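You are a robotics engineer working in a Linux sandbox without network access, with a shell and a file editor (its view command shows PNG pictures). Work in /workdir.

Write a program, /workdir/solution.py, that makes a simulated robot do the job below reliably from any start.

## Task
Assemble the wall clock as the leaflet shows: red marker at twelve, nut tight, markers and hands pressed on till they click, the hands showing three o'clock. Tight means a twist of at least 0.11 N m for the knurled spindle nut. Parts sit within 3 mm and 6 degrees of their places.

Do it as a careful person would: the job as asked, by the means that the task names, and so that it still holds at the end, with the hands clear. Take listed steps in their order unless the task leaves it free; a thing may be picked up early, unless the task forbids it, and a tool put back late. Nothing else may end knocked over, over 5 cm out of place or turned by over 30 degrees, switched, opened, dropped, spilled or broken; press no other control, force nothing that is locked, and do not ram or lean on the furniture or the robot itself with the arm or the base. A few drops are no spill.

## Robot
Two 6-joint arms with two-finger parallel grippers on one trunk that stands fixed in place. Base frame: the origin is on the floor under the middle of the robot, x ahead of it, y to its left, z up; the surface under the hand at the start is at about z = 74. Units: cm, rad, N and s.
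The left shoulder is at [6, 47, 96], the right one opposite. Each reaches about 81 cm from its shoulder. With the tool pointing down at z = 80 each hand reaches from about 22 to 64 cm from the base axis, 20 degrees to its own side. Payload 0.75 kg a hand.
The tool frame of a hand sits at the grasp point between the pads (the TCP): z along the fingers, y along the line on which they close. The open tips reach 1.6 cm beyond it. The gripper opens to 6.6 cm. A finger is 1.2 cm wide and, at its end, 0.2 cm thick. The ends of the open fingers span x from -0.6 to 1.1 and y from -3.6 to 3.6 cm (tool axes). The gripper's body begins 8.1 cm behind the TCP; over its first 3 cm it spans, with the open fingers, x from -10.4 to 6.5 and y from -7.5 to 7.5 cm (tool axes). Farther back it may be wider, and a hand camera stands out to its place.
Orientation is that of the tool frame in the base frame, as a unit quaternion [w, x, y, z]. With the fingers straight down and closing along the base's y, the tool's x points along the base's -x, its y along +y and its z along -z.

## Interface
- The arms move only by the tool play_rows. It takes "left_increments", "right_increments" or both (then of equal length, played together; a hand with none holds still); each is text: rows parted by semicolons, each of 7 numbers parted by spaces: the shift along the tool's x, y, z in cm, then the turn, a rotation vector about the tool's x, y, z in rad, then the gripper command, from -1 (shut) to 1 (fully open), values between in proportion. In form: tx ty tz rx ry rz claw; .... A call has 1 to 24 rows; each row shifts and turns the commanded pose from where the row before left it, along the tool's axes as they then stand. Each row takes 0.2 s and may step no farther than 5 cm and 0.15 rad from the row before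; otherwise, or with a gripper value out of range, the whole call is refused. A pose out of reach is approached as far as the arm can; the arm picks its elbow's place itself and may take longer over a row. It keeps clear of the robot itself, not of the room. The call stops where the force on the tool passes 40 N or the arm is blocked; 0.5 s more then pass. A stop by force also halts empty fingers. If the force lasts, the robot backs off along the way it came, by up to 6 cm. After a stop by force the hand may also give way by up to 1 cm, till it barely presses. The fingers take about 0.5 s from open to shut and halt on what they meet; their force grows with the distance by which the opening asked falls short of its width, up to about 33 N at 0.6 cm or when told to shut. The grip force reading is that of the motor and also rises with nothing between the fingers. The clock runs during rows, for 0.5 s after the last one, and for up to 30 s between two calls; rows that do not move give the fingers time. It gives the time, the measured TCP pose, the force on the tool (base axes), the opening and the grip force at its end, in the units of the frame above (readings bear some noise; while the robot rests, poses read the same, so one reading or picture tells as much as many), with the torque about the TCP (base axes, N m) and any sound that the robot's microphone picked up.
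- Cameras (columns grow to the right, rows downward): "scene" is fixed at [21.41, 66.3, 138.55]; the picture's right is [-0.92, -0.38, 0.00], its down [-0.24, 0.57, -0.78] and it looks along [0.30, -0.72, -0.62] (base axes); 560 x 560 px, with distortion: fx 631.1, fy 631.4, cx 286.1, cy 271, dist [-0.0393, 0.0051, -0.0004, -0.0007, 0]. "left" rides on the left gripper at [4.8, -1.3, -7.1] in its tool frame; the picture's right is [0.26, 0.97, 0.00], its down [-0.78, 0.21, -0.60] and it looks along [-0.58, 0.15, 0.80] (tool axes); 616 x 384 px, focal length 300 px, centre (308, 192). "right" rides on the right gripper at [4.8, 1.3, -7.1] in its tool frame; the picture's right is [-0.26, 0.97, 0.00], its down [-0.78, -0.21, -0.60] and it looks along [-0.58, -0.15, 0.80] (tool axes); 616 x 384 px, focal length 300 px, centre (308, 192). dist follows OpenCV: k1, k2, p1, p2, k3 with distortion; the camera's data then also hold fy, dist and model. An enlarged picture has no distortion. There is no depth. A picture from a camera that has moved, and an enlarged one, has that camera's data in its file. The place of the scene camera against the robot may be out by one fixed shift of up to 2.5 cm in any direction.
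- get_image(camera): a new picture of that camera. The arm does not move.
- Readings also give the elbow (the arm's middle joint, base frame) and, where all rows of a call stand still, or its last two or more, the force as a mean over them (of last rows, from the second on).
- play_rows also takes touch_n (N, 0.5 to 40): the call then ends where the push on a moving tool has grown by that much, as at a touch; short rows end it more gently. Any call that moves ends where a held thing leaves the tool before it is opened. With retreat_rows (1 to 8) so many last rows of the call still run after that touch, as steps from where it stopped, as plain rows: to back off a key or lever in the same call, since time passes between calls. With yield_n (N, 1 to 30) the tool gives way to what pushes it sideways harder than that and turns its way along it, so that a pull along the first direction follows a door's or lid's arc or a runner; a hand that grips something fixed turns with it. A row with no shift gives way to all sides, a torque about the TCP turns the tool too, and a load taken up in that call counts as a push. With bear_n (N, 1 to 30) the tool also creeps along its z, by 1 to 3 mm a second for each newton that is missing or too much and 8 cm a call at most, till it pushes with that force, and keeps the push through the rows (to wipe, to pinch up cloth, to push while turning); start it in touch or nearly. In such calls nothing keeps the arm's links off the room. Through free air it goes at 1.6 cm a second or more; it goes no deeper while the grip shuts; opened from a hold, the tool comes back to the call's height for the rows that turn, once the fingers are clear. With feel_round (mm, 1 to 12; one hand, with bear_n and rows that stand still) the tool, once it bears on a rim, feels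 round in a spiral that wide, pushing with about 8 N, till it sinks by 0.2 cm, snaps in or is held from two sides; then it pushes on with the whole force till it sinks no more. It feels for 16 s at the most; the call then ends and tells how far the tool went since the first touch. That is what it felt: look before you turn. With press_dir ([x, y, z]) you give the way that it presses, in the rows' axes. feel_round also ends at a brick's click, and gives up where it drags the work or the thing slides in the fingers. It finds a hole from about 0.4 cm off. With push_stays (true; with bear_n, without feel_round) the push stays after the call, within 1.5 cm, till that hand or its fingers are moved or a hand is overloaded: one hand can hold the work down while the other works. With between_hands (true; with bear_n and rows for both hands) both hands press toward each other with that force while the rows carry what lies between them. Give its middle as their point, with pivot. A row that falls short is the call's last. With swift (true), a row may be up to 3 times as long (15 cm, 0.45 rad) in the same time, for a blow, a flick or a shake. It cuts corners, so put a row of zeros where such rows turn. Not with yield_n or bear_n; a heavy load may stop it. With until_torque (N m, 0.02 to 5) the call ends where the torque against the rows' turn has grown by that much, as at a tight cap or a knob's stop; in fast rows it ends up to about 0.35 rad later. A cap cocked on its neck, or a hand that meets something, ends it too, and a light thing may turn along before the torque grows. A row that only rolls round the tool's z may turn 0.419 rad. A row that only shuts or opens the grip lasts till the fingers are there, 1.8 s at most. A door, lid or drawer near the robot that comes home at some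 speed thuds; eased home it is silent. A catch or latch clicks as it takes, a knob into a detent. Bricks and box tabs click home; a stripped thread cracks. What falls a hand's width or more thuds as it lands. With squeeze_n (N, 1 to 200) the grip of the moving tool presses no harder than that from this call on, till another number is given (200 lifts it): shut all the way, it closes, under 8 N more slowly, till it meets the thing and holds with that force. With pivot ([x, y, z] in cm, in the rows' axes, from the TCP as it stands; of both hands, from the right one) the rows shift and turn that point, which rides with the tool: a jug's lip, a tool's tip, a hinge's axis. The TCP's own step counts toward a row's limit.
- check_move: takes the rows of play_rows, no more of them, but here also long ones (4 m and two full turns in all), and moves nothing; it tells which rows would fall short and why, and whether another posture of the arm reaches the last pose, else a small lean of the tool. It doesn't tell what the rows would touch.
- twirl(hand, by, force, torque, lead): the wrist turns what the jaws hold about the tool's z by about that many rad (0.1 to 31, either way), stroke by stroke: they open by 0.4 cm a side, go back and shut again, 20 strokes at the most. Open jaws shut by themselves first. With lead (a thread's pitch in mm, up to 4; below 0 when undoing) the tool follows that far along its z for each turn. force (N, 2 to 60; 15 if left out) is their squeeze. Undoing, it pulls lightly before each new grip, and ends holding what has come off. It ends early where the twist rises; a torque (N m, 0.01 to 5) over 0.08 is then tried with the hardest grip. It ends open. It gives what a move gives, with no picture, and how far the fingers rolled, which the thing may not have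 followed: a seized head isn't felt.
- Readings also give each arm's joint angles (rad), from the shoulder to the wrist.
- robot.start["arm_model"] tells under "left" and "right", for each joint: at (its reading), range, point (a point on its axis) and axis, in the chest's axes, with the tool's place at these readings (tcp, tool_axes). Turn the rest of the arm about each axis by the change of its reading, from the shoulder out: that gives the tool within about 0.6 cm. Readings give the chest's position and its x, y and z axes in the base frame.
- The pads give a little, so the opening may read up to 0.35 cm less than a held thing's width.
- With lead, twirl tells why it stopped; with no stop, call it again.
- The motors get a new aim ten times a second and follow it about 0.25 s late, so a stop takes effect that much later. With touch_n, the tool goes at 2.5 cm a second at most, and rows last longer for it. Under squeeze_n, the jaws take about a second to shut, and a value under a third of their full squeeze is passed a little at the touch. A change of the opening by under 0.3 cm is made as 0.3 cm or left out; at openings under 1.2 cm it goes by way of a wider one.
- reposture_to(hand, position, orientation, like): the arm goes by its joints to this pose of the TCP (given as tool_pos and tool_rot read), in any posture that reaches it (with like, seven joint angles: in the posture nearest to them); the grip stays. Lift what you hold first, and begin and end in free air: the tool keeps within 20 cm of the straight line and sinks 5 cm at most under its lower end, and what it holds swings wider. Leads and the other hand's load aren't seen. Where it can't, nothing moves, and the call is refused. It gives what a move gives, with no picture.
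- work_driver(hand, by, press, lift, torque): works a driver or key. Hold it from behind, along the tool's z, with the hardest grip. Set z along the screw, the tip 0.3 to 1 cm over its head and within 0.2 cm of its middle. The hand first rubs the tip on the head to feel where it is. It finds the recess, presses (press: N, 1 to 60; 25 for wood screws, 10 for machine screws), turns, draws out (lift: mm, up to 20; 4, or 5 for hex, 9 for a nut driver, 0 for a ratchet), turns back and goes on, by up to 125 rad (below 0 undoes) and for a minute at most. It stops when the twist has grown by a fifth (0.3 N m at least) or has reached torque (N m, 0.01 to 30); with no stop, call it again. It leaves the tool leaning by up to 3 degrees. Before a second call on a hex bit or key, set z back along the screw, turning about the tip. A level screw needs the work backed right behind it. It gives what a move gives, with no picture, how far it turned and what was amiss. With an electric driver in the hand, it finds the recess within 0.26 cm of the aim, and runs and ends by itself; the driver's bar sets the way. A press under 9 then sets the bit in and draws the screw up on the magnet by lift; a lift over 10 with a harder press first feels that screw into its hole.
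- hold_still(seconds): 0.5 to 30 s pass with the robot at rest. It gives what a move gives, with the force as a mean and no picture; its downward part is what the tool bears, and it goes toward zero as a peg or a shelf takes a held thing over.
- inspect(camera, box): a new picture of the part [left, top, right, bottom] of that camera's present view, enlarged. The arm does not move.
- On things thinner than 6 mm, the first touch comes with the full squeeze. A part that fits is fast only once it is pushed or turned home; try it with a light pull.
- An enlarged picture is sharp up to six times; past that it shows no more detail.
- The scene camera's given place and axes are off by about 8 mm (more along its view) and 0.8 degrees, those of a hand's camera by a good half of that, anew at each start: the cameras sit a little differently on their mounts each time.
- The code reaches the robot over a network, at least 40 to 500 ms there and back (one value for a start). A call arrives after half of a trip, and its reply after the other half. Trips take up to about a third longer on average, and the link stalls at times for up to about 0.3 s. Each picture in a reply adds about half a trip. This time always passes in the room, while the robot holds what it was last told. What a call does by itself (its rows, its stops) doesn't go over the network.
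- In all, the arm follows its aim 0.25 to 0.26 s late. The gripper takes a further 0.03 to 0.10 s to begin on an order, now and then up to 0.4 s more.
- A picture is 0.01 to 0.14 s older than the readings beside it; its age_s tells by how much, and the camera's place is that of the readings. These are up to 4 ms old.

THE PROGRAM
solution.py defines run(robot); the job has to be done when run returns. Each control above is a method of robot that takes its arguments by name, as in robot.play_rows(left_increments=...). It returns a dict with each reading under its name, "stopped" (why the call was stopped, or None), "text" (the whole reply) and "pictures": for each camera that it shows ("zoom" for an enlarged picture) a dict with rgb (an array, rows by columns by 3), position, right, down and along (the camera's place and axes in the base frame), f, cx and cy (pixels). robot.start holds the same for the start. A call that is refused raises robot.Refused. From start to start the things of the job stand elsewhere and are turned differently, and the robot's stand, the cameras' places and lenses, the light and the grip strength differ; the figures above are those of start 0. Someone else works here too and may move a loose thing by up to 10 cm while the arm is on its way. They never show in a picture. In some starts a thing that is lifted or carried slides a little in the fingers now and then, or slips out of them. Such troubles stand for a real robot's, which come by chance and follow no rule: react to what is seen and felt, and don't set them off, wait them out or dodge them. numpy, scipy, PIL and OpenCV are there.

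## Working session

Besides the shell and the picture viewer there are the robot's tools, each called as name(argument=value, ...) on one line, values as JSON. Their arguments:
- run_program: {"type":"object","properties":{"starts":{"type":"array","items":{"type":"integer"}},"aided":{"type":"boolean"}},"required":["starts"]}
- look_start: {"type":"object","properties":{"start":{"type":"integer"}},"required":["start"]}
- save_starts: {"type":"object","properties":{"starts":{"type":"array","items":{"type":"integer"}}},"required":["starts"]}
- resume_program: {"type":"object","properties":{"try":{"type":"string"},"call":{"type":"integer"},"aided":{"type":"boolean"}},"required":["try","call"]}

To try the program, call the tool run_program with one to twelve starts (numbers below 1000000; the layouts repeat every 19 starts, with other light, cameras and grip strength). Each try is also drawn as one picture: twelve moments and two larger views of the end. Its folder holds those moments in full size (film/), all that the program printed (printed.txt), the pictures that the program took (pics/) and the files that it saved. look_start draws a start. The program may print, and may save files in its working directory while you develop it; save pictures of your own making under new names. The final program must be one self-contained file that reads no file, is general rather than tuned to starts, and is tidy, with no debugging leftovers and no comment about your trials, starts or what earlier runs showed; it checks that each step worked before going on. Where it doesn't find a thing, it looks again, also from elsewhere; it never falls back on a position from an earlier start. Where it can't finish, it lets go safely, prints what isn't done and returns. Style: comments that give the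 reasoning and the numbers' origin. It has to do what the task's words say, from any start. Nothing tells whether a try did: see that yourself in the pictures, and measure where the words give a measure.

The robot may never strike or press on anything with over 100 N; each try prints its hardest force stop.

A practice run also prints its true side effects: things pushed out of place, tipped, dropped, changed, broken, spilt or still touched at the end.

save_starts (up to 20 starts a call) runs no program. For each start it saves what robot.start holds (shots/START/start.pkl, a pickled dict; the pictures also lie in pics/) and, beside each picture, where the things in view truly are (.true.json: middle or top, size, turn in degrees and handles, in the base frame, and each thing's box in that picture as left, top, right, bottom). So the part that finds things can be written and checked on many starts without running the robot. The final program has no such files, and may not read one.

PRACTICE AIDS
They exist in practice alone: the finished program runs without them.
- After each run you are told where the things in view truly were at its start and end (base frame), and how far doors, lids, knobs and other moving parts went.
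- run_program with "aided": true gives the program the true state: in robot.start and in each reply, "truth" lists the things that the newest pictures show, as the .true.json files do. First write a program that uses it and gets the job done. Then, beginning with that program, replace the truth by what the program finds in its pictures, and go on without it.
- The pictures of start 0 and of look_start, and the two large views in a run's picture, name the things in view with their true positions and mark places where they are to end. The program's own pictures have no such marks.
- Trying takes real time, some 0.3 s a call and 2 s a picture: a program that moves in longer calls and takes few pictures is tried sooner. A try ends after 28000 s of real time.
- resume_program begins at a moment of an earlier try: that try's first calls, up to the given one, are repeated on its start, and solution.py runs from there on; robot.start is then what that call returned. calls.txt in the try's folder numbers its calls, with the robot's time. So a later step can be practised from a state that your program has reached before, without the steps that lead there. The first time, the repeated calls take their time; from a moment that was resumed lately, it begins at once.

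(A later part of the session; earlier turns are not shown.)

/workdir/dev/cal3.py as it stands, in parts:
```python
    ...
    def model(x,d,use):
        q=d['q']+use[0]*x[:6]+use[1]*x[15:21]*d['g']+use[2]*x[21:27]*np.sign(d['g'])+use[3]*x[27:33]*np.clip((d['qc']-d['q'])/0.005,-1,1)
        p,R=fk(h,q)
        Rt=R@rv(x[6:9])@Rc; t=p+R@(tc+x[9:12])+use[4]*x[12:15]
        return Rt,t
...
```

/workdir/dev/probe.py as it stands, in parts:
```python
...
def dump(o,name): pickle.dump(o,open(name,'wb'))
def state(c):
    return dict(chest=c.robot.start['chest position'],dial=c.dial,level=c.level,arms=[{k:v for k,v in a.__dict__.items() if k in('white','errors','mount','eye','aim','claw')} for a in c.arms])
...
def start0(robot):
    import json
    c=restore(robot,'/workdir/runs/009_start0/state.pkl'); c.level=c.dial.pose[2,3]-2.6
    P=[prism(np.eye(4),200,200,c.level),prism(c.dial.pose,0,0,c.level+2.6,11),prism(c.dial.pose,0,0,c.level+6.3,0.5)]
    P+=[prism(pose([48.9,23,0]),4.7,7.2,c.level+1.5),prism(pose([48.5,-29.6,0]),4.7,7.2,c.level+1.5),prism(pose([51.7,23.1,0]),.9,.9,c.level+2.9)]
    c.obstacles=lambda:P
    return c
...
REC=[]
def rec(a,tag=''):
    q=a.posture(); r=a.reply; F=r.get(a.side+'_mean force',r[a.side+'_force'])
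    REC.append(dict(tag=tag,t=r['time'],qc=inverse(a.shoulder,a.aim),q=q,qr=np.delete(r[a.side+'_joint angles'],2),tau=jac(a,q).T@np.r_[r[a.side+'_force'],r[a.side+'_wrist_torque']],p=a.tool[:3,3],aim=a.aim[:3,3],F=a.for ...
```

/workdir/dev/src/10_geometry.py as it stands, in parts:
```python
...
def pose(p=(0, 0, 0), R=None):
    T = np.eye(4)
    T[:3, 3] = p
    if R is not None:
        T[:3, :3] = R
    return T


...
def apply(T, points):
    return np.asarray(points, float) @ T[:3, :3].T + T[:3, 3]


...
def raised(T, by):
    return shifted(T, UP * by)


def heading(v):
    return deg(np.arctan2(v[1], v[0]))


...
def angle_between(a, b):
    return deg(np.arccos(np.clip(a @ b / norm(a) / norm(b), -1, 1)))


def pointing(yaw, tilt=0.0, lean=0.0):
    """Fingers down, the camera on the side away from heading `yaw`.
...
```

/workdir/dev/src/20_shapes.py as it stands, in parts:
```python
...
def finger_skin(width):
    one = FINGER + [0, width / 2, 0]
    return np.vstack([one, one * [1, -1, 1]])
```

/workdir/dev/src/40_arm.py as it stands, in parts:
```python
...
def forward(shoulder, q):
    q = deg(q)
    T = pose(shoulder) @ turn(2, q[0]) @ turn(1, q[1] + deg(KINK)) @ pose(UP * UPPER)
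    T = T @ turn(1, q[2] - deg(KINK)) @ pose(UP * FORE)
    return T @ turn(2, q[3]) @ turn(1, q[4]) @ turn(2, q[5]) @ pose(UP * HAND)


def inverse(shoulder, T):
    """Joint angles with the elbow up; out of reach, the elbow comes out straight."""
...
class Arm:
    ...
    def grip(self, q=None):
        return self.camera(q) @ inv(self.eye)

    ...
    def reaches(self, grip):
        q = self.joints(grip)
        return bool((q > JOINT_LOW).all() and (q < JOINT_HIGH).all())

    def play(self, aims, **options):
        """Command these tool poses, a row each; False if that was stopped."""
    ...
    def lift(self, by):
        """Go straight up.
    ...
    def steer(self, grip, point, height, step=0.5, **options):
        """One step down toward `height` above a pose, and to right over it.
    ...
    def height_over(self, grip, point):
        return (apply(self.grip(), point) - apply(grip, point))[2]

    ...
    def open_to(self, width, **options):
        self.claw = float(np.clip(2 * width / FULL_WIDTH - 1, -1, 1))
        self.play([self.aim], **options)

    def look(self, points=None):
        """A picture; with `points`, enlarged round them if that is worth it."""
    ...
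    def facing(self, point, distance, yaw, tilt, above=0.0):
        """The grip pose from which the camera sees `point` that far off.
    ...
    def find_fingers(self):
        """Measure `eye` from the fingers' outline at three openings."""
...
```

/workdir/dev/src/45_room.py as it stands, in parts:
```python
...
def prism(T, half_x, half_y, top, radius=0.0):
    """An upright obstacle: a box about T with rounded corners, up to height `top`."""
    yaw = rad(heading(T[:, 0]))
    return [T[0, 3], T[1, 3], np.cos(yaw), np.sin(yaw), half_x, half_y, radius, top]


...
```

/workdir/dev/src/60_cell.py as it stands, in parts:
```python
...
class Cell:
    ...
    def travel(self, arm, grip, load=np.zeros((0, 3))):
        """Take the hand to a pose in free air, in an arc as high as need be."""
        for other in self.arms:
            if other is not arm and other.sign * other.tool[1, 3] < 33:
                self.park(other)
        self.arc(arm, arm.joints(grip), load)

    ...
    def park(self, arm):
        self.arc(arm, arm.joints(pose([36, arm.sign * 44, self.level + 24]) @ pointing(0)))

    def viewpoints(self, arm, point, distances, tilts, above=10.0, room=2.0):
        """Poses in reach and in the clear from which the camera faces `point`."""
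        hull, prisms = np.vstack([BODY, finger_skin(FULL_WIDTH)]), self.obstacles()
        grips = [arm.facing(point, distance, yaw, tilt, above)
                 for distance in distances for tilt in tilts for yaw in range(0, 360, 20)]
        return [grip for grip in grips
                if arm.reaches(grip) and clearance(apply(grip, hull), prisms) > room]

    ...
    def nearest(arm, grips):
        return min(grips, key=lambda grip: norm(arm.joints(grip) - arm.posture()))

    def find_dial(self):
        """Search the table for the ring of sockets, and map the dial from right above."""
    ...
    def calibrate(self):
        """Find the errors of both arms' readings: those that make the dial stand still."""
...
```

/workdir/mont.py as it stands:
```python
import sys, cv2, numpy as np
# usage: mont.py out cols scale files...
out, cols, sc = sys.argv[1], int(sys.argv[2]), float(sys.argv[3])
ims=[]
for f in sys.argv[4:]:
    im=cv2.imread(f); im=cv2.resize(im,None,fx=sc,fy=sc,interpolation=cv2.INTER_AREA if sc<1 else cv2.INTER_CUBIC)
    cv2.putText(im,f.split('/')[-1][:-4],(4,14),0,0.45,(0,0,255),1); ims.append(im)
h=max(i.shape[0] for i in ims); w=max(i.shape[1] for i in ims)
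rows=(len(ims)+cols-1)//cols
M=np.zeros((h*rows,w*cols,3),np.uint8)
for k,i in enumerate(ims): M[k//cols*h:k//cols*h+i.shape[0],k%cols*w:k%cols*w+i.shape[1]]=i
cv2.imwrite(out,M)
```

```bash
cd /workdir; cat dev/src/60_cell.py dev/probe.py dev/show.py dev/build.sh
```

```text
# --------------------------------------------------------------------------
# Getting about, and getting to know the arms
# --------------------------------------------------------------------------

TABLE, BOARD = 74.0, 0.9


class Cell:
    def __init__(self, robot):
        self.robot = robot
        self.arms = [Arm(robot, "left"), Arm(robot, "right")]
        self.dial = None
        self.level = TABLE + BOARD

    def obstacles(self):
        return [prism(np.eye(4), 200, 200, self.level + 9)]

    def travel(self, arm, grip, load=np.zeros((0, 3))):
        """Take the hand to a pose in free air, in an arc as high as need be."""
        for other in self.arms:
            if other is not arm and other.sign * other.tool[1, 3] < 33:
                self.park(other)
        self.arc(arm, arm.joints(grip), load)

    def arc(self, arm, goal, load=np.zeros((0, 3))):
        arm.anchor()
        start = inverse(arm.shoulder, arm.aim)
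        hull, prisms = np.vstack([BODY, finger_skin(arm.width), load]), self.obstacles()

        def room(q):
            return clearance(apply(arm.grip(q), hull), prisms)

        # The arm cuts corners and sags, so on the way it needs more room than at rest.
        needed = 3.0 if np.abs(goal - start).max() > 0.3 else min(2.0, room(start), room(goal)) - 0.3
        for lift in np.arange(0, 0.6, 0.05):
            up = -lift * SHOULDER
            if min(room(q + up) for q in np.linspace(start, goal, 14)) > needed:
                break
        # Always arrive from above: the shoulder then lags by a known 0.008 rad.
        stops = [start, start + up, goal + up - 0.06 * SHOULDER, goal - 0.008 * SHOULDER]
        if not arm.swing(stops if lift else stops[1:]):
            raise Trouble(f"the {arm.side} arm was stopped on its way: {arm.reply['stopped']}")

    def park(self, arm):
        self.arc(arm, arm.joints(pose([36, arm.sign * 44, self.level + 24]) @ pointing(0)))

    def viewpoints(self, arm, point, distances, tilts, above=10.0, room=2.0):
        """Poses in reach and in the clear from which the camera faces `point`."""
        hull, prisms = np.vstack([BODY, finger_skin(FULL_WIDTH)]), self.obstacles()
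        grips = [arm.facing(point, distance, yaw, tilt, above)
                 for distance in distances for tilt in tilts for yaw in range(0, 360, 20)]
        return [grip for grip in grips
                if arm.reaches(grip) and clearance(apply(grip, hull), prisms) > room]

    @staticmethod
    def nearest(arm, grips):
        return min(grips, key=lambda grip: norm(arm.joints(grip) - arm.posture()))

    def find_dial(self):
        """Search the table for the ring of sockets, and map the dial from right above."""
        face = self.level + DIAL_HEIGHT
        for arm in self.arms[::-1]:
            for x, y in ((44, 0), (44, -14), (44, 14), (32, 0), (56, 0), (44, -28), (44, 28)):
                middle = np.array([x, y, face])
                for attempt in range(4):
                    grips = self.viewpoints(arm, middle, [36], [-25], 12)
                    if not grips:
                        break
                    grips.sort(key=lambda grip: norm(arm.joints(grip) - arm.posture()))
                    self.travel(arm, grips[min(attempt // 2 * 2, len(grips) - 1)])
                    view = arm.look(apply(pose(middle), drum((DIAL_RADIUS + 2, 0))) if attempt else None)
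                    T, count = find_sockets(view, face)
                    if T is None:
                        break
                    middle = T[:3, 3]
                    if attempt and count >= 10:
                        with suppress(Trouble):
                            self.dial = Dial(view, T)
                            return
        raise Trouble("the dial was not found")

    def dial_sightings(self, arm, count):
        """The dial as seen from postures that differ as much as they can."""
        grips = self.viewpoints(arm, self.dial.pose[:3, 3], [20, 27, 34], [-45, -25, -5, 12, 28])
        postures = np.array([arm.joints(grip) for grip in grips])
        # The big joints have the smaller sweeps, so they count for more.
        scaled = postures * [4, 3, 2, 1.5, 1.5, 0.7]
        chosen = [0]
        while len(chosen) <= count:
            chosen.append(norm(scaled[:, None] - scaled[chosen], axis=2).min(1).argmax())
        left, sightings = [grips[k] for k in chosen[1:]], []
        while left:
            left.sort(key=lambda grip: np.abs(arm.joints(grip) - arm.posture()).max())
            self.travel(arm, left.pop(0))
            view = arm.look(apply(self.dial.pose, drum((DIAL_RADIUS + 2, 0))))
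            T = self.dial.locate(view)
            if T is not None:
                sightings.append((view.posture, inv(view.camera) @ T))
        return sightings

    def calibrate(self):
        """Find the errors of both arms' readings: those that make the dial stand still."""
        sightings = [self.dial_sightings(arm, 12) for arm in self.arms]
        self.sightings = sightings
        spread = np.r_[[0.03] * 6, [0.5] * 3, [0.5] * 3, [0.03] * 3]

        def misses(x):
            dial = inv(self.dial.pose @ twist(x[30:]))
            # A sighting is good to about 0.4 mm and 0.1 degree.
            return np.concatenate(
                [untwist(dial @ arm.camera(q, e) @ seen) / np.repeat([0.04, rad(0.1)], 3)
                 for arm, e, own in zip(self.arms, x[:30].reshape(2, 15), sightings) for q, seen in own]
                + [x[:30] / np.tile(spread, 2)])

        fit = least_squares(misses, np.zeros(36), x_scale="jac")
        fit = least_squares(misses, fit.x, x_scale="jac", loss="soft_l1", f_scale=2)
        self.dial.pose = self.dial.pose @ twist(fit.x[30:])
        for arm, errors in zip(self.arms, fit.x[:30].reshape(2, 15)):
            arm.errors = errors
        self.level = self.dial.pose[2, 3] - DIAL_HEIGHT
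        self.misfit = fit.fun[:-30].reshape(-1, 6)
import sys,pickle,time; sys.path.insert(0,'/workdir/dev')
import clock
from clock import *
np.set_printoptions(precision=2,suppress=True,linewidth=200)
def truth(reply,name): return [t for t in reply.get('truth',[]) if name in t['name']]
def dump(o,name): pickle.dump(o,open(name,'wb'))
def state(c):
    return dict(chest=c.robot.start['chest position'],dial=c.dial,level=c.level,arms=[{k:v for k,v in a.__dict__.items() if k in('white','errors','mount','eye','aim','claw')} for a in c.arms])
def restore(robot,path):
    st=pickle.load(open('/workdir/shots/0/start.pkl','rb')); now=robot.start
    robot.start={**st,**now,'pictures':st['pictures'],'chest position':pickle.load(open(path,'rb')).get('chest',st['chest position'])}
    c=Cell(robot); s=pickle.load(open(path,'rb')); c.dial=s['dial']; c.level=s['level']
    for a,d in zip(c.arms,s['arms']): a.__dict__.update(d)
    return c
def world_of(c,start):
    "truth -> my frame shift, via the dial"
    T=pickle.load(open(f'/workdir/dev/truth{start}.pkl','rb')) if False else None
def simple_room(c,things):
    P=[prism(np.eye(4),200,200,c.level),prism(c.dial.pose,0,0,c.level+2.5,11),prism(c.dial.pose,0,0,c.level+6.3,0.8)]
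    P+=[prism(pose(p),0,0,c.level+3,1.5) for p in things]
    c.obstacles=lambda:P
PICS=[]
def say(a,tag,G=None):
    r=a.reply; g=a.grip(); ex=[l for l in r['text'].split('\n') if not l.startswith(('left','right','time','chest')) and l.strip()]
    e='' if G is None else 'err %s %s'%(((g-G)[:3,3]*10).round(1),deg(norm(untwist(g@inv(G))[3:])).round(1))
    rec(a,tag); k=REC[-1]
    print(tag,e,'lag',((k['qc']-k['q'])*1e3).round().astype(int),'tau',k['tau'].round(1),'F',a.force.round(),'w',a.width,r[a.side+'_grip_force'],r['stopped'] or '',ex or '')
def best(c,a,pairs,width=3.0):
    "pairs: lists of poses that all must be ok"
    hull=np.vstack([BODY,finger_skin(width)]); P=c.obstacles(); out=[]
    for Gs in pairs:
        if all(a.reaches(g) and a.reaches(raised(g,3)) for g in Gs):
            q=np.array([a.joints(g) for g in Gs]); cl=min(clearance(apply(g,hull),P) for g in Gs)
            if cl>0.05: out.append((min(q[:,2].min(),0.9)+min(q[:,4].min(),0.8)-0.05*np.abs(q[:,5]).max(),Gs,cl))
    o=max(out,key=lambda o:o[0]); print('plan',len(out),[a.joints(g) for g in o[1]],'cl %.2f'%o[2]); return o[1]
def locate(c,a,kind,col,T,tilt=-22):
    p=T[:3,3]; c.travel(a,c.nearest(a,c.viewpoints(a,p,[15,18],[tilt,0,15],15)))
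    v=a.look(apply(T,np.vstack(SHAPES[kind])*1.5)); F=fit_outline([(v,SHAPES[kind])],col,T,[.5,.5,.08,1,1,10],(30,20,10,6,4,3,2))
    print('located',(F-T)[:3,3],'%.2f'%outline_score([(v,SHAPES[kind])],col,F)); return F
def descend(a,G,hs,tag='',pt=np.zeros(3),tol=None,quiet=False,**k):
    for h in hs:
        a.steer(G,pt,h,**k)
        if not quiet: sayp(a,f'{tag} h{h}',G,pt)
    for i in range(5 if tol else 0):
        if a.off_line(G,pt)<tol: break
        a.steer(G,pt,h,**k)
    if tol or quiet: sayp(a,f'{tag} fin{i if tol else ""}',G,pt)
def sayp(a,tag,G,pt=np.zeros(3)):
    r=a.reply; ex=[l for l in r['text'].split('\n') if not l.startswith(('left','right','time','chest')) and l.strip()]
    print(tag,((apply(a.grip(),pt)-apply(G,pt))*10).round(1),'F',a.force.round(),'w',a.width,ex or '')
def held(T,G,pt):
    H=inv(T)@G; return H@pose([0,apply(inv(H),pt)[1],0])
def tr(robot,a,name,near):
    t=min(truth(robot.get_image(camera=a.side),name),key=lambda t:norm(t['centre']-np.array(near)),default=None); print('TRUTH',t and (t['centre'],t['yaw'],t['tilt'],t['foot_top_z']))
def inhand(a,kind,col,H):
    T=a.grip()@inv(H); v=a.look(apply(T,np.vstack(SHAPES[kind])*1.5)); v.camera=a.eye
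    v.hidden=v.cover(fingers(a.width,3),np.eye(4),3)
    s=[(v,SHAPES[kind])]; F=fit_outline(s,col,inv(H),[.3,.03,.3,1,10,1],(20,10,6,4,3,2)); PICS.append((v,kind,inv(H),F))
    print('inhand',(F-inv(H))[:3,3],deg(untwist(F@H)[3:]),'%.2f'%outline_score(s,col,F)); return inv(F)
def look_dial(c,a):
    v=a.look(); T=c.dial.locate(v)
    if T is None: print('dial lost')
    else: print('dial',(T-c.dial.pose)[:3,3],deg(untwist(T@inv(c.dial.pose))[3:]),c.dial.debug); c.dial.pose=T
def start0(robot):
    import json
    c=restore(robot,'/workdir/runs/009_start0/state.pkl'); c.level=c.dial.pose[2,3]-2.6
    P=[prism(np.eye(4),200,200,c.level),prism(c.dial.pose,0,0,c.level+2.6,11),prism(c.dial.pose,0,0,c.level+6.3,0.5)]
    P+=[prism(pose([48.9,23,0]),4.7,7.2,c.level+1.5),prism(pose([48.5,-29.6,0]),4.7,7.2,c.level+1.5),prism(pose([51.7,23.1,0]),.9,.9,c.level+2.9)]
    c.obstacles=lambda:P
    return c
def jac(a,q):
    T=forward(a.shoulder,q); J=np.zeros((6,6))
    for j in range(6):
        d=np.zeros(6); d[j]=1e-5; T2=forward(a.shoulder,q+d); J[:3,j]=(T2-T)[:3,3]/1e-5/100; J[3:,j]=untwist(T2@inv(T))[3:]/1e-5
    return J
REC=[]
def rec(a,tag=''):
    q=a.posture(); r=a.reply; F=r.get(a.side+'_mean force',r[a.side+'_force'])
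    REC.append(dict(tag=tag,t=r['time'],qc=inverse(a.shoulder,a.aim),q=q,qr=np.delete(r[a.side+'_joint angles'],2),tau=jac(a,q).T@np.r_[r[a.side+'_force'],r[a.side+'_wrist_torque']],p=a.tool[:3,3],aim=a.aim[:3,3],F=a.force))
import sys,pickle; sys.path.insert(0,'/workdir/dev')
from probe import *
def sheet(ims,cols,out='/workdir/pics/m.png',scale=1,labels=None,gamma=0.8):
    ims=[cv2.resize((255*(np.asarray(i)[...,::-1]/255)**gamma).astype('u1'),None,fx=scale,fy=scale,interpolation=cv2.INTER_AREA) for i in ims]
    h=max(i.shape[0] for i in ims); w=max(i.shape[1] for i in ims)
    S=np.zeros((h*((len(ims)+cols-1)//cols),w*cols,3),'u1')
    for k,i in enumerate(ims):
        y,x=k//cols*h,k%cols*w; S[y:y+i.shape[0],x:x+i.shape[1]]=i
        cv2.putText(S,str(labels[k] if labels else k),(x+3,y+14),0,0.5,(0,0,255),1)
    cv2.imwrite(out,S)
def draw(v,pieces,T,col=(255,0,0),im=None,step=5):
    im=v.rgb.copy() if im is None else im
    for u in outline(v,pieces,T,step)[1]: cv2.circle(im,tuple(np.round(u).astype(int)),1,col,-1)
    return im
def grid(v,plane,half,px=480):
    sc=px/2/half; im,_=v.flat(plane,half,sc); im=im.copy(); ov=im.copy()
    for k in np.arange(-np.floor(half*2)/2,half,0.5):
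        p=int(round((k+half)*sc)); col=(255,0,0) if abs(k-round(k))<.01 else (0,255,255)
        cv2.line(ov,(p,0),(p,px),col,1); cv2.line(ov,(0,p),(px,p),col,1)
    return cv2.addWeighted(im,0.7,ov,0.3,0)
def facing_plane(v,p):
    d=v.camera[:3,3]-p; d[2]=0; d/=norm(d); return pose(p,np.c_[np.cross(UP,d),UP,d])
def plot(series,w=620,h=300,title=''):
    im=np.full((h,w,3),255,'u1'); X=np.concatenate([s[0] for s in series]); Y=np.concatenate([s[1] for s in series])
    x0,x1,y0,y1=X.min(),X.max()+1e-9,Y.min(),Y.max()+1e-9
    f=lambda x,y:np.c_[40+(w-50)*(np.array(x)-x0)/(x1-x0),h-20-(h-40)*(np.array(y)-y0)/(y1-y0)].round().astype('i4')
    if y0<0<y1: cv2.polylines(im,[f([x0,x1],[0,0])],False,(200,200,200))
    for s,col in zip(series,[(0,0,255),(255,0,0),(0,150,0),(0,0,0),(200,0,200),(0,200,200)]*9):
        P=f(*s); cv2.polylines(im,[P],False,col,1,cv2.LINE_AA)
        for p in P: cv2.circle(im,tuple(p),2,col,-1)
    for t,p in (('%.3g'%y1,(0,28)),('%.3g'%y0,(0,h-20)),('%.3g'%x0,(40,h-4)),('%.3g'%x1,(w-45,h-4)),(title,(100,12))): cv2.putText(im,t,p,0,0.42,(0,0,0),1,cv2.LINE_AA)
    return im
#!/bin/bash
cd /workdir/dev; python3 - <<'P'
import glob
open('clock.py','w').write('\n\n\n'.join(open(f).read().strip('\n') for f in sorted(glob.glob('src/*.py')))+'\n')
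P
python3 -m py_compile clock.py
```

View /workdir/start0/pics/000_scene.png

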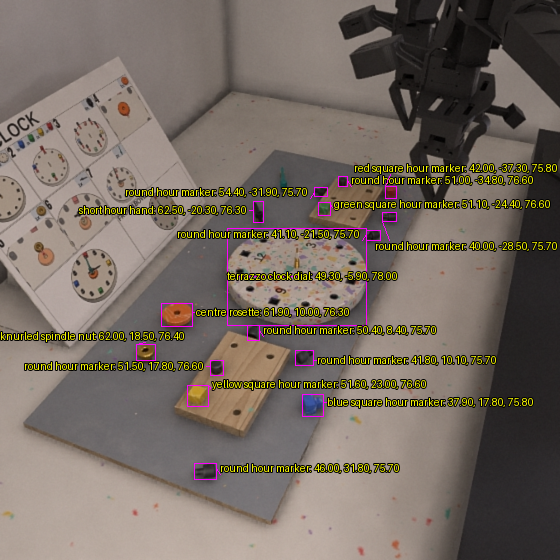

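```bash
cd /workdir; cat dev/stiff.py; ls runs; ls runs/017_start0 runs/017_start0/film; python3 -c "
import json;d=json.load(open('shots/0/pics/000_scene.true.json')) if False else None"; ls shots/0 shots/0/pics; python3 - <<'P'
import json,glob
f=sorted(glob.glob('/workdir/shots/0/pics/*.true.json'))
d=json.load(open(f[-1])); print(type(d)); print(json.dumps(d)[:900])
P
```

```text
import sys; sys.path.insert(0,'/workdir/dev')
from base import *
def jac(h,q):
    p,R=fk(h,q); J=np.zeros((6,6))
    for j in range(6):
        d=np.zeros(6); d[j]=1e-5; p2,R2=fk(h,q+d); J[:3,j]=(p2-p)/1e-5/100; J[3:,j]=Rot.from_matrix(R2@R.T).as_rotvec()/1e-5
    return J
for s in (0,13):
  L=pickle.load(open(f'/workdir/runs/005_start{s}/log.pkl','rb'))
  for h in ('left','right'):
    E=[];T=[];Q=[]
    for e in L:
        if e['kind']!='move' or e['h']!=h: continue
        r=e['r']; q=np.delete(r[h+'_joint angles'],2); qc=ik(h,e['p'],e['R'])
        E.append(qc-q); T.append(jac(h,q).T@np.r_[r[h+'_force'],r[h+'_wrist_torque']]); Q.append(q)
    E=np.array(E);T=np.array(T);Q=np.array(Q)
    print(s,h)
    for j in range(6):
        a=np.polyfit(E[:,j],T[:,j],1); print('  j',j,'k %.1f off %.2f res %.2f'%(a[0],a[1],np.std(T[:,j]-np.polyval(a,E[:,j]))),'lag mrad',np.sort(E[:,j]*1000).round().astype(int)[::2])
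002_start14
003_start0
004_start17
005_start0
005_start10
005_start13
006_start2
007_start2
008_start5
009_start0
009_start4
009_start7
010_start0
011_start0
012_start0
013_start0
014_start0
015_start0
016_start0
017_start0
runs/017_start0:
calls.txt
film
film.png
pics
pics.pkl
printed.txt
solution.py

runs/017_start0/film:
00_134s.png
01_142s.png
02_150s.png
03_160s.png
04_168s.png
05_178s.png
06_188s.png
07_201s.png
08_211s.png
09_222s.png
10_235s.png
11_243s.png
shots/0:
pics
start.pkl

shots/0/pics:
000_left.json
000_left.png
000_left.true.json
000_right.json
000_right.png
000_right.true.json
000_scene.json
000_scene.png
000_scene.true.json
<class 'dict'>
{"time_s": 0.0, "things": [{"name": "terrazzo clock dial", "centre": [49.3, -5.9, 78.0], "size": [22.0, 22.0, 6.3], "yaw": -91.0, "tilt": 0, "foot_top_z": [74.9, 81.2], "box": [227, 228, 366, 325]}, {"name": "centre rosette", "centre": [61.9, 10.0, 76.3], "size": [4.4, 4.4, 0.8], "yaw": -91.0, "tilt": 0, "foot_top_z": [75.9, 76.7], "box": [161, 303, 192, 326]}, {"name": "round hour marker", "centre": [41.8, 10.1, 75.7], "size": [1.6, 1.6, 2.4], "yaw": -31.0, "tilt": 90, "foot_top_z": [74.7, 76.6], "box": [295, 350, 313, 365]}, {"name": "round hour marker", "centre": [46.0, 31.8, 75.7], "size": [1.6, 1.6, 2.4], "yaw": 119.0, "tilt": 90, "foot_top_z": [74.7, 76.6], "box": [194, 463, 216, 479]}, {"name": "yellow square hour marker", "centre": [51.6, 23.0, 76.6], "size": [1.8, 1.8, 2.4], "yaw": -91.0, "tilt": 0, "foot_top_z": [75.4, 77.8], "box": [187, 385, 208, 406]}, {"name": "round hour m
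```

```bash
cd /workdir; python3 mont.py pics/m.png 4 0.7 $(for i in 1 3 4 5 7 9 12 14 ; do ls shots/$i/pics/*scene.png; done)
```

```text
(no output)
```

View /workdir/pics/m.png

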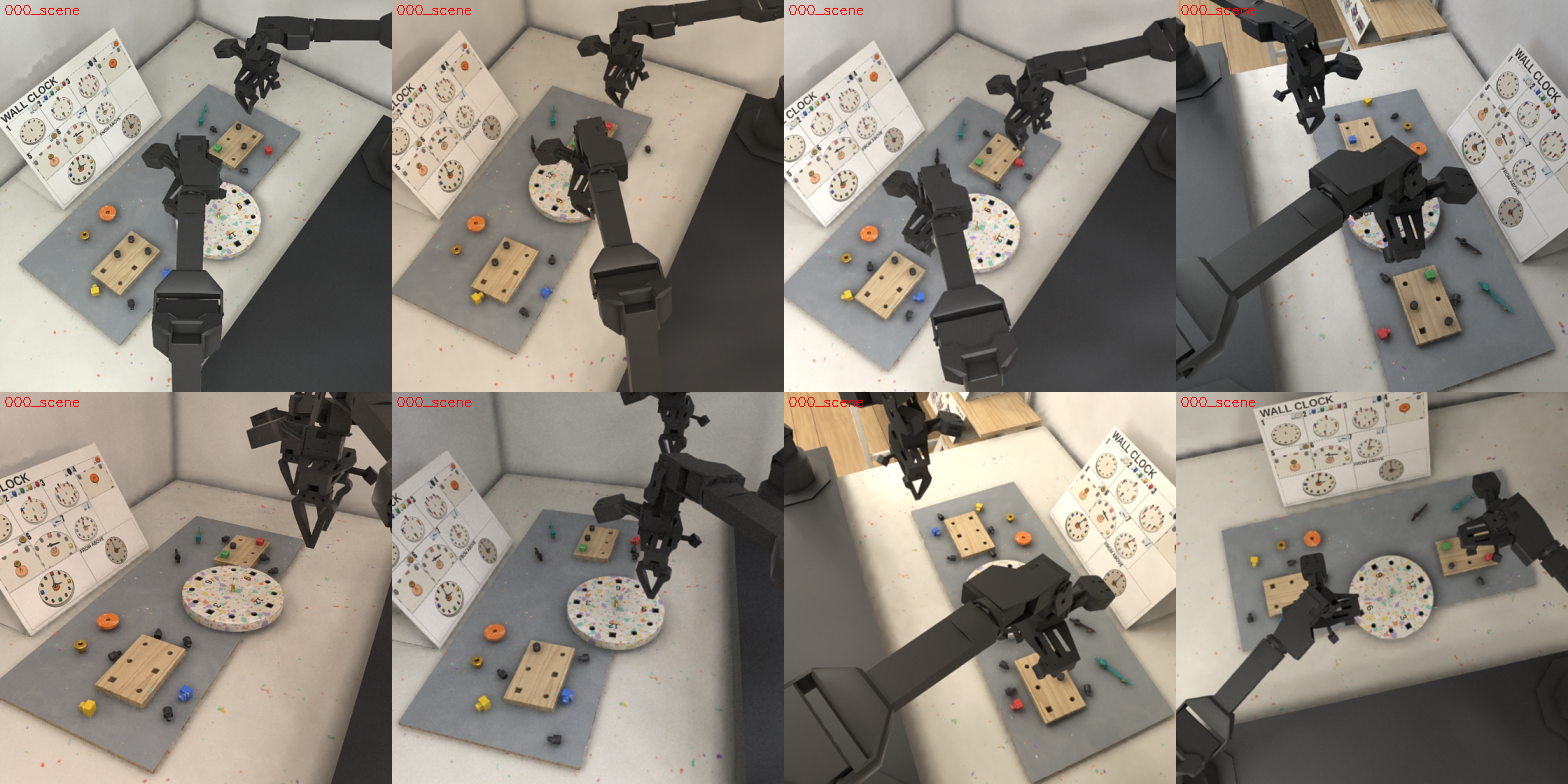

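```bash
cd /workdir; python3 dev/stiff.py | cut -c1-45; grep -n "" runs/017_start0/calls.txt | sed -n '108,128p' | cut -c1-80; python3 mont.py pics/m.png 2 1.0 runs/017_start0/film/07* runs/017_start0/film/08*
```

```text
0 left
  j 0 k -72.4 off 0.19 res 0.71 lag mrad [-6 
  j 1 k 24.6 off 0.74 res 0.66 lag mrad [-43 
  j 2 k -80.6 off 0.71 res 2.19 lag mrad [-24
  j 3 k -9.8 off -0.00 res 0.17 lag mrad [-14
  j 4 k 104.3 off 0.61 res 1.83 lag mrad [-23
  j 5 k -0.2 off -0.00 res 0.03 lag mrad [-18
0 right
  j 0 k 19.0 off 0.04 res 0.88 lag mrad [-8 -
  j 1 k 19.6 off 0.84 res 0.76 lag mrad [-56 
  j 2 k -29.6 off 0.59 res 2.58 lag mrad [ -8
  j 3 k -4.9 off -0.01 res 0.21 lag mrad [-5 
  j 4 k 47.6 off 0.59 res 2.04 lag mrad [-63 
  j 5 k -1.4 off 0.00 res 0.03 lag mrad [-19 
13 left
  j 0 k -16.8 off -0.16 res 0.79 lag mrad [-6
  j 1 k 24.8 off 0.84 res 0.77 lag mrad [-42 
  j 2 k -169.3 off 0.29 res 2.18 lag mrad [-1
  j 3 k -2.8 off 0.05 res 0.19 lag mrad [-12 
  j 4 k 163.5 off 0.39 res 1.86 lag mrad [-16
  j 5 k -1.1 off -0.01 res 0.03 lag mrad [-16
13 right
  j 0 k -20.0 off 0.13 res 0.77 lag mrad [-6 
  j 1 k 10.5 off 0.69 res 0.90 lag mrad [-43 
  j 2 k -71.4 off 1.17 res 2.17 lag mrad [-8 
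  j 3 k -3.5 off -0.06 res 0.22 lag mrad [-18
  j 4 k 92.3 off 0.90 res 1.66 lag mrad [-21 
  j 5 k -1.4 off 0.00 res 0.03 lag mrad [-17 
108:108 174.6 s play_rows
109:109 175.7 s play_rows
110:110 176.9 s play_rows
111:111 178.0 s play_rows
112:112 179.2 s play_rows
113:113 180.3 s play_rows
114:114 181.5 s play_rows
115:115 182.6 s play_rows
116:116 182.8 s get_image
117:117 183.9 s play_rows
118:118 185.4 s play_rows
119:119 187.6 s play_rows
120:120 187.8 s get_image
121:121 188.3 s get_image
122:122 188.7 s get_image
123:123 189.8 s reposture_to
124:124 191.7 s play_rows
125:125 192.0 s inspect
126:126 193.5 s play_rows
127:127 193.7 s inspect
128:128 194.1 s get_image
```

View /workdir/pics/m.png

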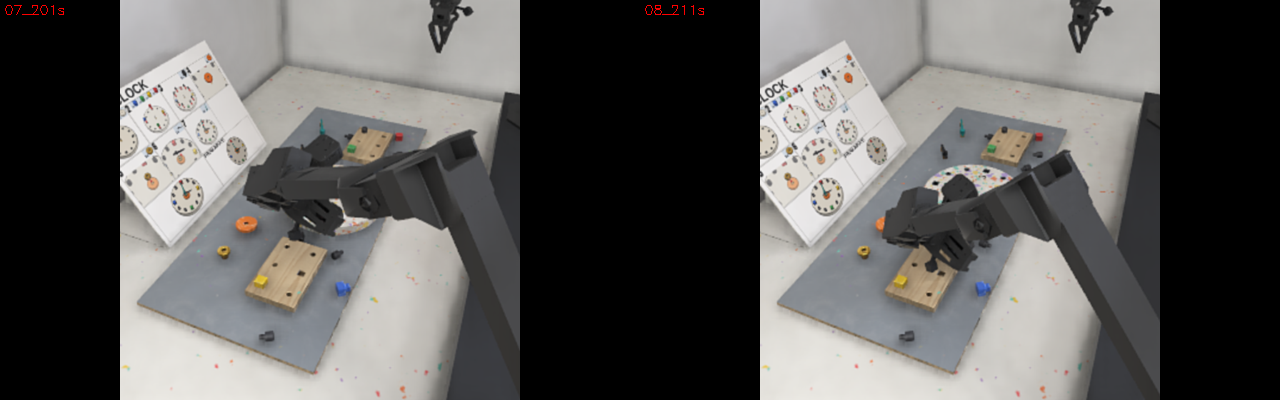

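```bash
cd /workdir
cat > solution.py <<'E'
import sys; sys.path.insert(0,'/workdir/dev')
from probe import *
def run(robot):
    c=start0(robot); L,R=c.arms; a=L; tb=c.level-0.9
    c.obstacles=lambda:[prism(np.eye(4),200,200,tb+4)]
    try:
      a.open_to(0)
      for tilt in (30,52,58,64,-40,-46,-52):
        Gs=[pose([27,5,tb])@pointing(y,tilt) for y in (-90,-100,-80,90,80,100)]
        G=[g for g in Gs if a.reaches(g) and a.reaches(raised(g,4)) and g[1,2]<0]
        if not G: print(tilt,'none'); continue
        G=G[0]; c.travel(a,raised(G,5)); hs=[]
        a.steer(G,np.zeros(3),3.0)
        for k in range(16):
            a.play([raised(a.aim,-.3)]); hs.append((a.height_over(G,np.zeros(3)),a.force[2]))
            if k>3 and hs[-3][0]-hs[-1][0]<0.15: break
        hull=np.vstack([BODY,finger_skin(0)]); z=apply(a.grip(),hull)[:,2]-tb
        print(tilt,'tilt true %.1f'%angle_between(a.grip()[:3,2],-UP),np.array(hs)[-5:].T.round(2).tolist(),'model low %.2f'%z.min(),hull[z.argmin()])
        if tilt in (30,-40):
            for k in range(5):
                a.play([raised(a.aim,-.4)]); rec(a,tilt)
            for j in range(5):
              for s in (1,-1):
                q=inverse(a.shoulder,a.aim); q[j]+=s*0.015; a.play([forward(a.shoulder,q)]); rec(a,tilt)
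        a.lift(3)
    finally: dump(REC,'rec.pkl')
E
```

```text
(no output)
```

resume_program(try="runs/009_start0", call=80, aided=true)

```text
start 0: the program ran to its end; ended at 278 s after 119 calls; force stops 3, the hardest at 45 N; side effects: none; picture: runs/018_start0/film.png
truly, at the start (base frame, cm): terrazzo clock dial middle [49.3, -5.9, 78.0], turned -91.0 degrees; centre rosette middle [61.9, 10.0, 76.3], turned -91.0 degrees; round hour marker middle [41.8, 10.1, 75.7], turned -31.0 degrees; round hour marker middle [46.0, 31.8, 75.7], turned 119.0 degrees; yellow square hour marker middle [51.6, 23.0, 76.6], turned -91.0 degrees; round hour marker middle [50.4, 8.4, 75.7], turned 13.0 degrees; round hour marker middle [51.5, 17.8, 76.6], turned -91.0 degrees; green square hour marker middle [51.1, -24.4, 76.6], turned -91.0 degrees; round hour marker middle [41.1, -21.5, 75.7], turned -43.0 degrees; round hour marker middle [40.0, -28.5, 75.7], turned -66.0 degrees; blue square hour marker middle [37.9, 17.8, 75.8], turned -143.0 degrees; round hour marker middle [54.4, -31.9, 75.7], turned -90.0 degrees; round hour marker middle [51.0, -34.8, 76.6], turned -91.0 degrees; red square hour marker middle [42.0, -37.3, 75.8], turned -66.0 degrees; knurled spindle nut middle [62.0, 18.5, 76.4], turned -91.0 degrees; short hour hand middle [62.5, -20.3, 76.3], turned -56.0 degrees
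truly, at the end (base frame, cm): terrazzo clock dial middle [49.3, -5.9, 78.0], turned -91.0 degrees; centre rosette middle [61.9, 10.0, 76.3], turned -91.0 degrees; round hour marker middle [41.8, 10.1, 75.7], turned -31.0 degrees; round hour marker middle [46.0, 31.8, 75.7], turned 119.0 degrees; yellow square hour marker middle [51.6, 23.0, 76.6], turned -91.0 degrees; round hour marker middle [50.4, 8.4, 75.7], turned 13.0 degrees; round hour marker middle [51.5, 17.8, 76.6], turned -91.0 degrees; green square hour marker middle [51.1, -24.4, 76.6], turned -91.0 degrees; round hour marker middle [41.1, -21.5, 75.7], turned -43.0 degrees; round hour marker middle [40.0, -28.5, 75.7], turned -66.0 degrees; blue square hour marker middle [37.9, 17.8, 75.8], turned -143.0 degrees; round hour marker middle [54.4, -31.9, 75.7], turned -90.0 degrees; round hour marker middle [51.0, -34.8, 76.6], turned -91.0 degrees; red square hour marker middle [42.0, -37.3, 75.8], turned -66.0 degrees; knurled spindle nut middle [62.0, 18.5, 76.4], turned -91.0 degrees; short hour hand middle [62.5, -20.3, 76.3], turned -56.0 degrees
30 tilt true 30.7 [[0.86, 0.69, 0.5, 0.41, 0.41], [2.9, 3.6, 3.3, 9.3, 16.8]] model low 0.16 [0.5  0.16 0.  ]
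52 tilt true 52.5 [[1.17, 0.81, 0.59, 0.58, 0.58], [4.0, 4.0, 5.5, 10.9, 14.8]] model low 0.18 [ 0.5  -0.16  0.  ]
58 tilt true 58.8 [[0.98, 0.8, 0.62, 0.63, 0.59], [4.5, 4.6, 7.0, 15.8, 21.8]] model low 0.16 [0.5  0.16 0.  ]
64 tilt true 63.2 [[1.66, 1.35, 1.1, 1.02, 1.04], [5.4, 4.2, 5.1, 12.5, 20.0]] model low -0.11 [ 6.2  3.5 -9.8]
-40 tilt true 40.7 [[1.03, 0.76, 0.43, 0.42, 0.44], [4.1, 3.1, 6.0, 12.7, 16.7]] model low 0.11 [-0.5  -0.16  0.  ]
-46 tilt true 45.3 [[1.16, 0.83, 0.51, 0.46, 0.45], [4.5, 3.6, 5.3, 8.6, 10.7]] model low 0.10 [-0.5  -0.16  0.  ]
-52 tilt true 51.4 [[2.0, 1.7, 1.43, 1.49, 1.5], [4.0, 5.5, 6.6, 19.4, 24.3]] model low 0.03 [-10.7  -2.3 -11.1]
```

```bash
cd /workdir; python3 - <<'P'
import pickle,numpy as np
np.set_printoptions(precision=2,suppress=True,linewidth=200)
R=pickle.load(open('runs/018_start0/rec.pkl','rb'))
for r in R: print(r['tag'],((r['qc']-r['q'])*1e3).round().astype(int),r['tau'],r['F'],r['p'])
P
```

```text
30 [ -4  17 -10  -7 -19   2] [ 0.79 -6.61  2.44  0.44  1.93 -0.09] [-7.3 17.8 23.2] [27.23  5.54 76.17]
30 [0 0 0 0 0 0] [ 0.11  0.03  0.08 -0.05 -0.16 -0.09] [-0.2  0.1  0. ] [27.41  5.44 76.18]
30 [ 0 11 -3  6 -2 -6] [ 0.35 -1.25 -0.79 -0.12 -0.01  0.  ] [0.9 0.1 2.6] [27.41  5.31 76.24]
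30 [ 0 19 -4 -3 -7  2] [ 0.68 -2.38  0.56  0.15  0.55  0.  ] [-1.3  6.1  7.9] [27.42  5.28 76.18]
30 [ -2  29  -6  -9 -11   6] [ 0.23 -5.49  2.23  0.44  1.73 -0.  ] [-7.1 15.  19.4] [27.49  5.26 76.17]
30 [ 13  29  -6  -9 -11   7] [-0.85 -6.22  1.39  0.14  2.21 -0.05] [-8.2 12.3 20.4] [27.5   5.26 76.17]
30 [ -3  29  -8   3 -10  -2] [ 1.23 -6.56  0.33  0.09  1.28 -0.07] [-3.2 12.4 20. ] [27.5   5.26 76.17]
30 [ -5  43  -7   9 -14 -10] [ 0.64 -8.11  1.64  0.27  1.96 -0.09] [-7.8 17.7 26.2] [27.51  5.25 76.17]
30 [ -3  28  -5  -6 -13   2] [ 0.28 -5.11  2.07  0.37  1.64 -0.04] [-6.5 14.  18.1] [27.5   5.25 76.17]
30 [ -5  28   5  17 -12 -15] [ 1.69 -7.8  -1.39 -0.09  0.9   0.03] [-0.7 10.1 21.1] [27.51  5.26 76.17]
30 [-2 30 -9  6 -7  1] [ 0.56 -4.98  0.8   0.12  1.3  -0.06] [-3.9 10.6 15.9] [27.49  5.26 76.17]
30 [-1 29 -6  3 -9 10] [ 0.29 -5.37  0.24 -0.05  1.24 -0.09] [-4.1  9.2 16.1] [27.48  5.25 76.17]
30 [-1 30 -7 -6 -7  4] [ 0.46 -4.72  0.89  0.27  1.19  0.06] [-3.9 10.4 15.3] [27.48  5.25 76.17]
30 [-4 28 -7  0  2  1] [ 1.09 -4.17  1.28  0.37  0.78  0.05] [-3.3 11.5 14. ] [27.49  5.25 76.17]
30 [ -4  28  -7   0 -13   1] [ 0.14 -5.22  0.92  0.07  1.57 -0.09] [-5.  10.7 16.8] [27.49  5.25 76.17]
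-40 [ -3  18 -11 -18   3  11] [ 1.49 -6.85  3.56  0.62  0.85  0.02] [-8.  22.3 25.6] [27.61  6.16 75.77]
-40 [0 0 0 0 0 0] [-0.04 -1.69  0.28  0.03  0.3  -0.02] [-2.   3.1  5.4] [27.69  6.11 75.78]
-40 [ 1 12 -3 -9  4  7] [-0.42 -1.33  0.77  0.19  0.3   0.02] [-3.   3.5  5.1] [27.72  6.07 75.78]
-40 [ -3  20  -5 -17  -3   8] [-0.06 -4.    1.51  0.37  0.87  0.03] [-5.4 10.2 14.1] [27.78  6.02 75.77]
-40 [ -4  30  -9 -10  -3   3] [ 1.42 -6.29  2.57  0.44  0.84  0.01] [-6.3 18.6 22.4] [27.89  5.98 75.74]
-40 [0 0 0 0 0 0] [ 0.47 -0.32 -0.14  0.02 -0.01  0.09] [0.9 1.  0.6] [27.96  5.92 75.8 ]
-40 [-3 -1  1 -7 -1 13] [-0.46 -0.69  0.23  0.08  0.37 -0.01] [-1.7  1.2  2.3] [27.43  5.66 75.76]
-40 [ -5  14   2 -16  -3  18] [-0.54 -1.61  0.2   0.02  0.46 -0.07] [-2.7  2.   5.1] [27.4   5.67 75.76]
-40 [ -5  -2   2 -11  -3  12] [-0.1  -0.14  0.21  0.07  0.2   0.01] [-0.5  0.9  0.6] [27.44  5.67 75.76]
-40 [-4 -1 11  9 -6 -3] [ 0.62 -1.95 -3.78 -0.67  0.25  0.04] [ 5.1 -7.3  0.3] [27.41  5.72 75.76]
-40 [-6 -1 -2 -8 -7 10] [ 0.02 -0.74  0.26 -0.01  0.25 -0.06] [-1.   1.9  2.5] [27.37  5.73 75.76]
-40 [-5 -1 -2 11 -7  1] [ 0.51 -0.76 -0.54 -0.15  0.09 -0.02] [1.1 0.3 1.4] [27.37  5.73 75.76]
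-40 [-6 -1 -2 -7 -8  1] [ 1.01 -0.7  -0.01 -0.05 -0.15  0.04] [1.3 2.5 2. ] [27.37  5.73 75.76]
-40 [-4 -2 -2 -3  2  7] [ 0.09 -0.23  0.56  0.09 -0.14  0.01] [-0.9  1.9  1.6] [27.28  5.6  75.84]
-40 [ -4  -1   0  -5 -12   8] [ 0.38 -0.08  0.12  0.01  0.01  0.01] [0.5 1.2 0.3] [27.32  5.59 75.85]
```

```bash
cd /workdir
cat > solution.py <<'E'
import sys; sys.path.insert(0,'/workdir/dev')
from probe import *
def run(robot):
    c=Cell(robot); V=[]
    for a in c.arms: c.park(a)
    for a in c.arms:
        c.travel(a,a.facing([28,a.sign*38,74],24,0,-20,0)); a.find_fingers()
    c.find_dial(); c.calibrate()
    print('fingers',[round(a.debug[2],2) for a in c.arms],'n',[len(s) for s in c.sightings],'misfit',c.misfit.std(0),'dial',c.dial.pose[:3,3],heading(c.dial.pose[:,0]).round(1),angle_between(c.dial.pose[:3,2],UP).round(2))
    for a in c.arms[::-1]:
        for x,y in ((38,14),(54,22),(38,34)):
            c.travel(a,c.nearest(a,c.viewpoints(a,np.array([x,a.sign*y-3,c.level]),[33],[-30],10)))
            V.append(a.look())
    dump(state(c),'state.pkl'); dump(V,'views.pkl'); dump(c.sightings,'sightings.pkl')
E
```

```text
(no output)
```

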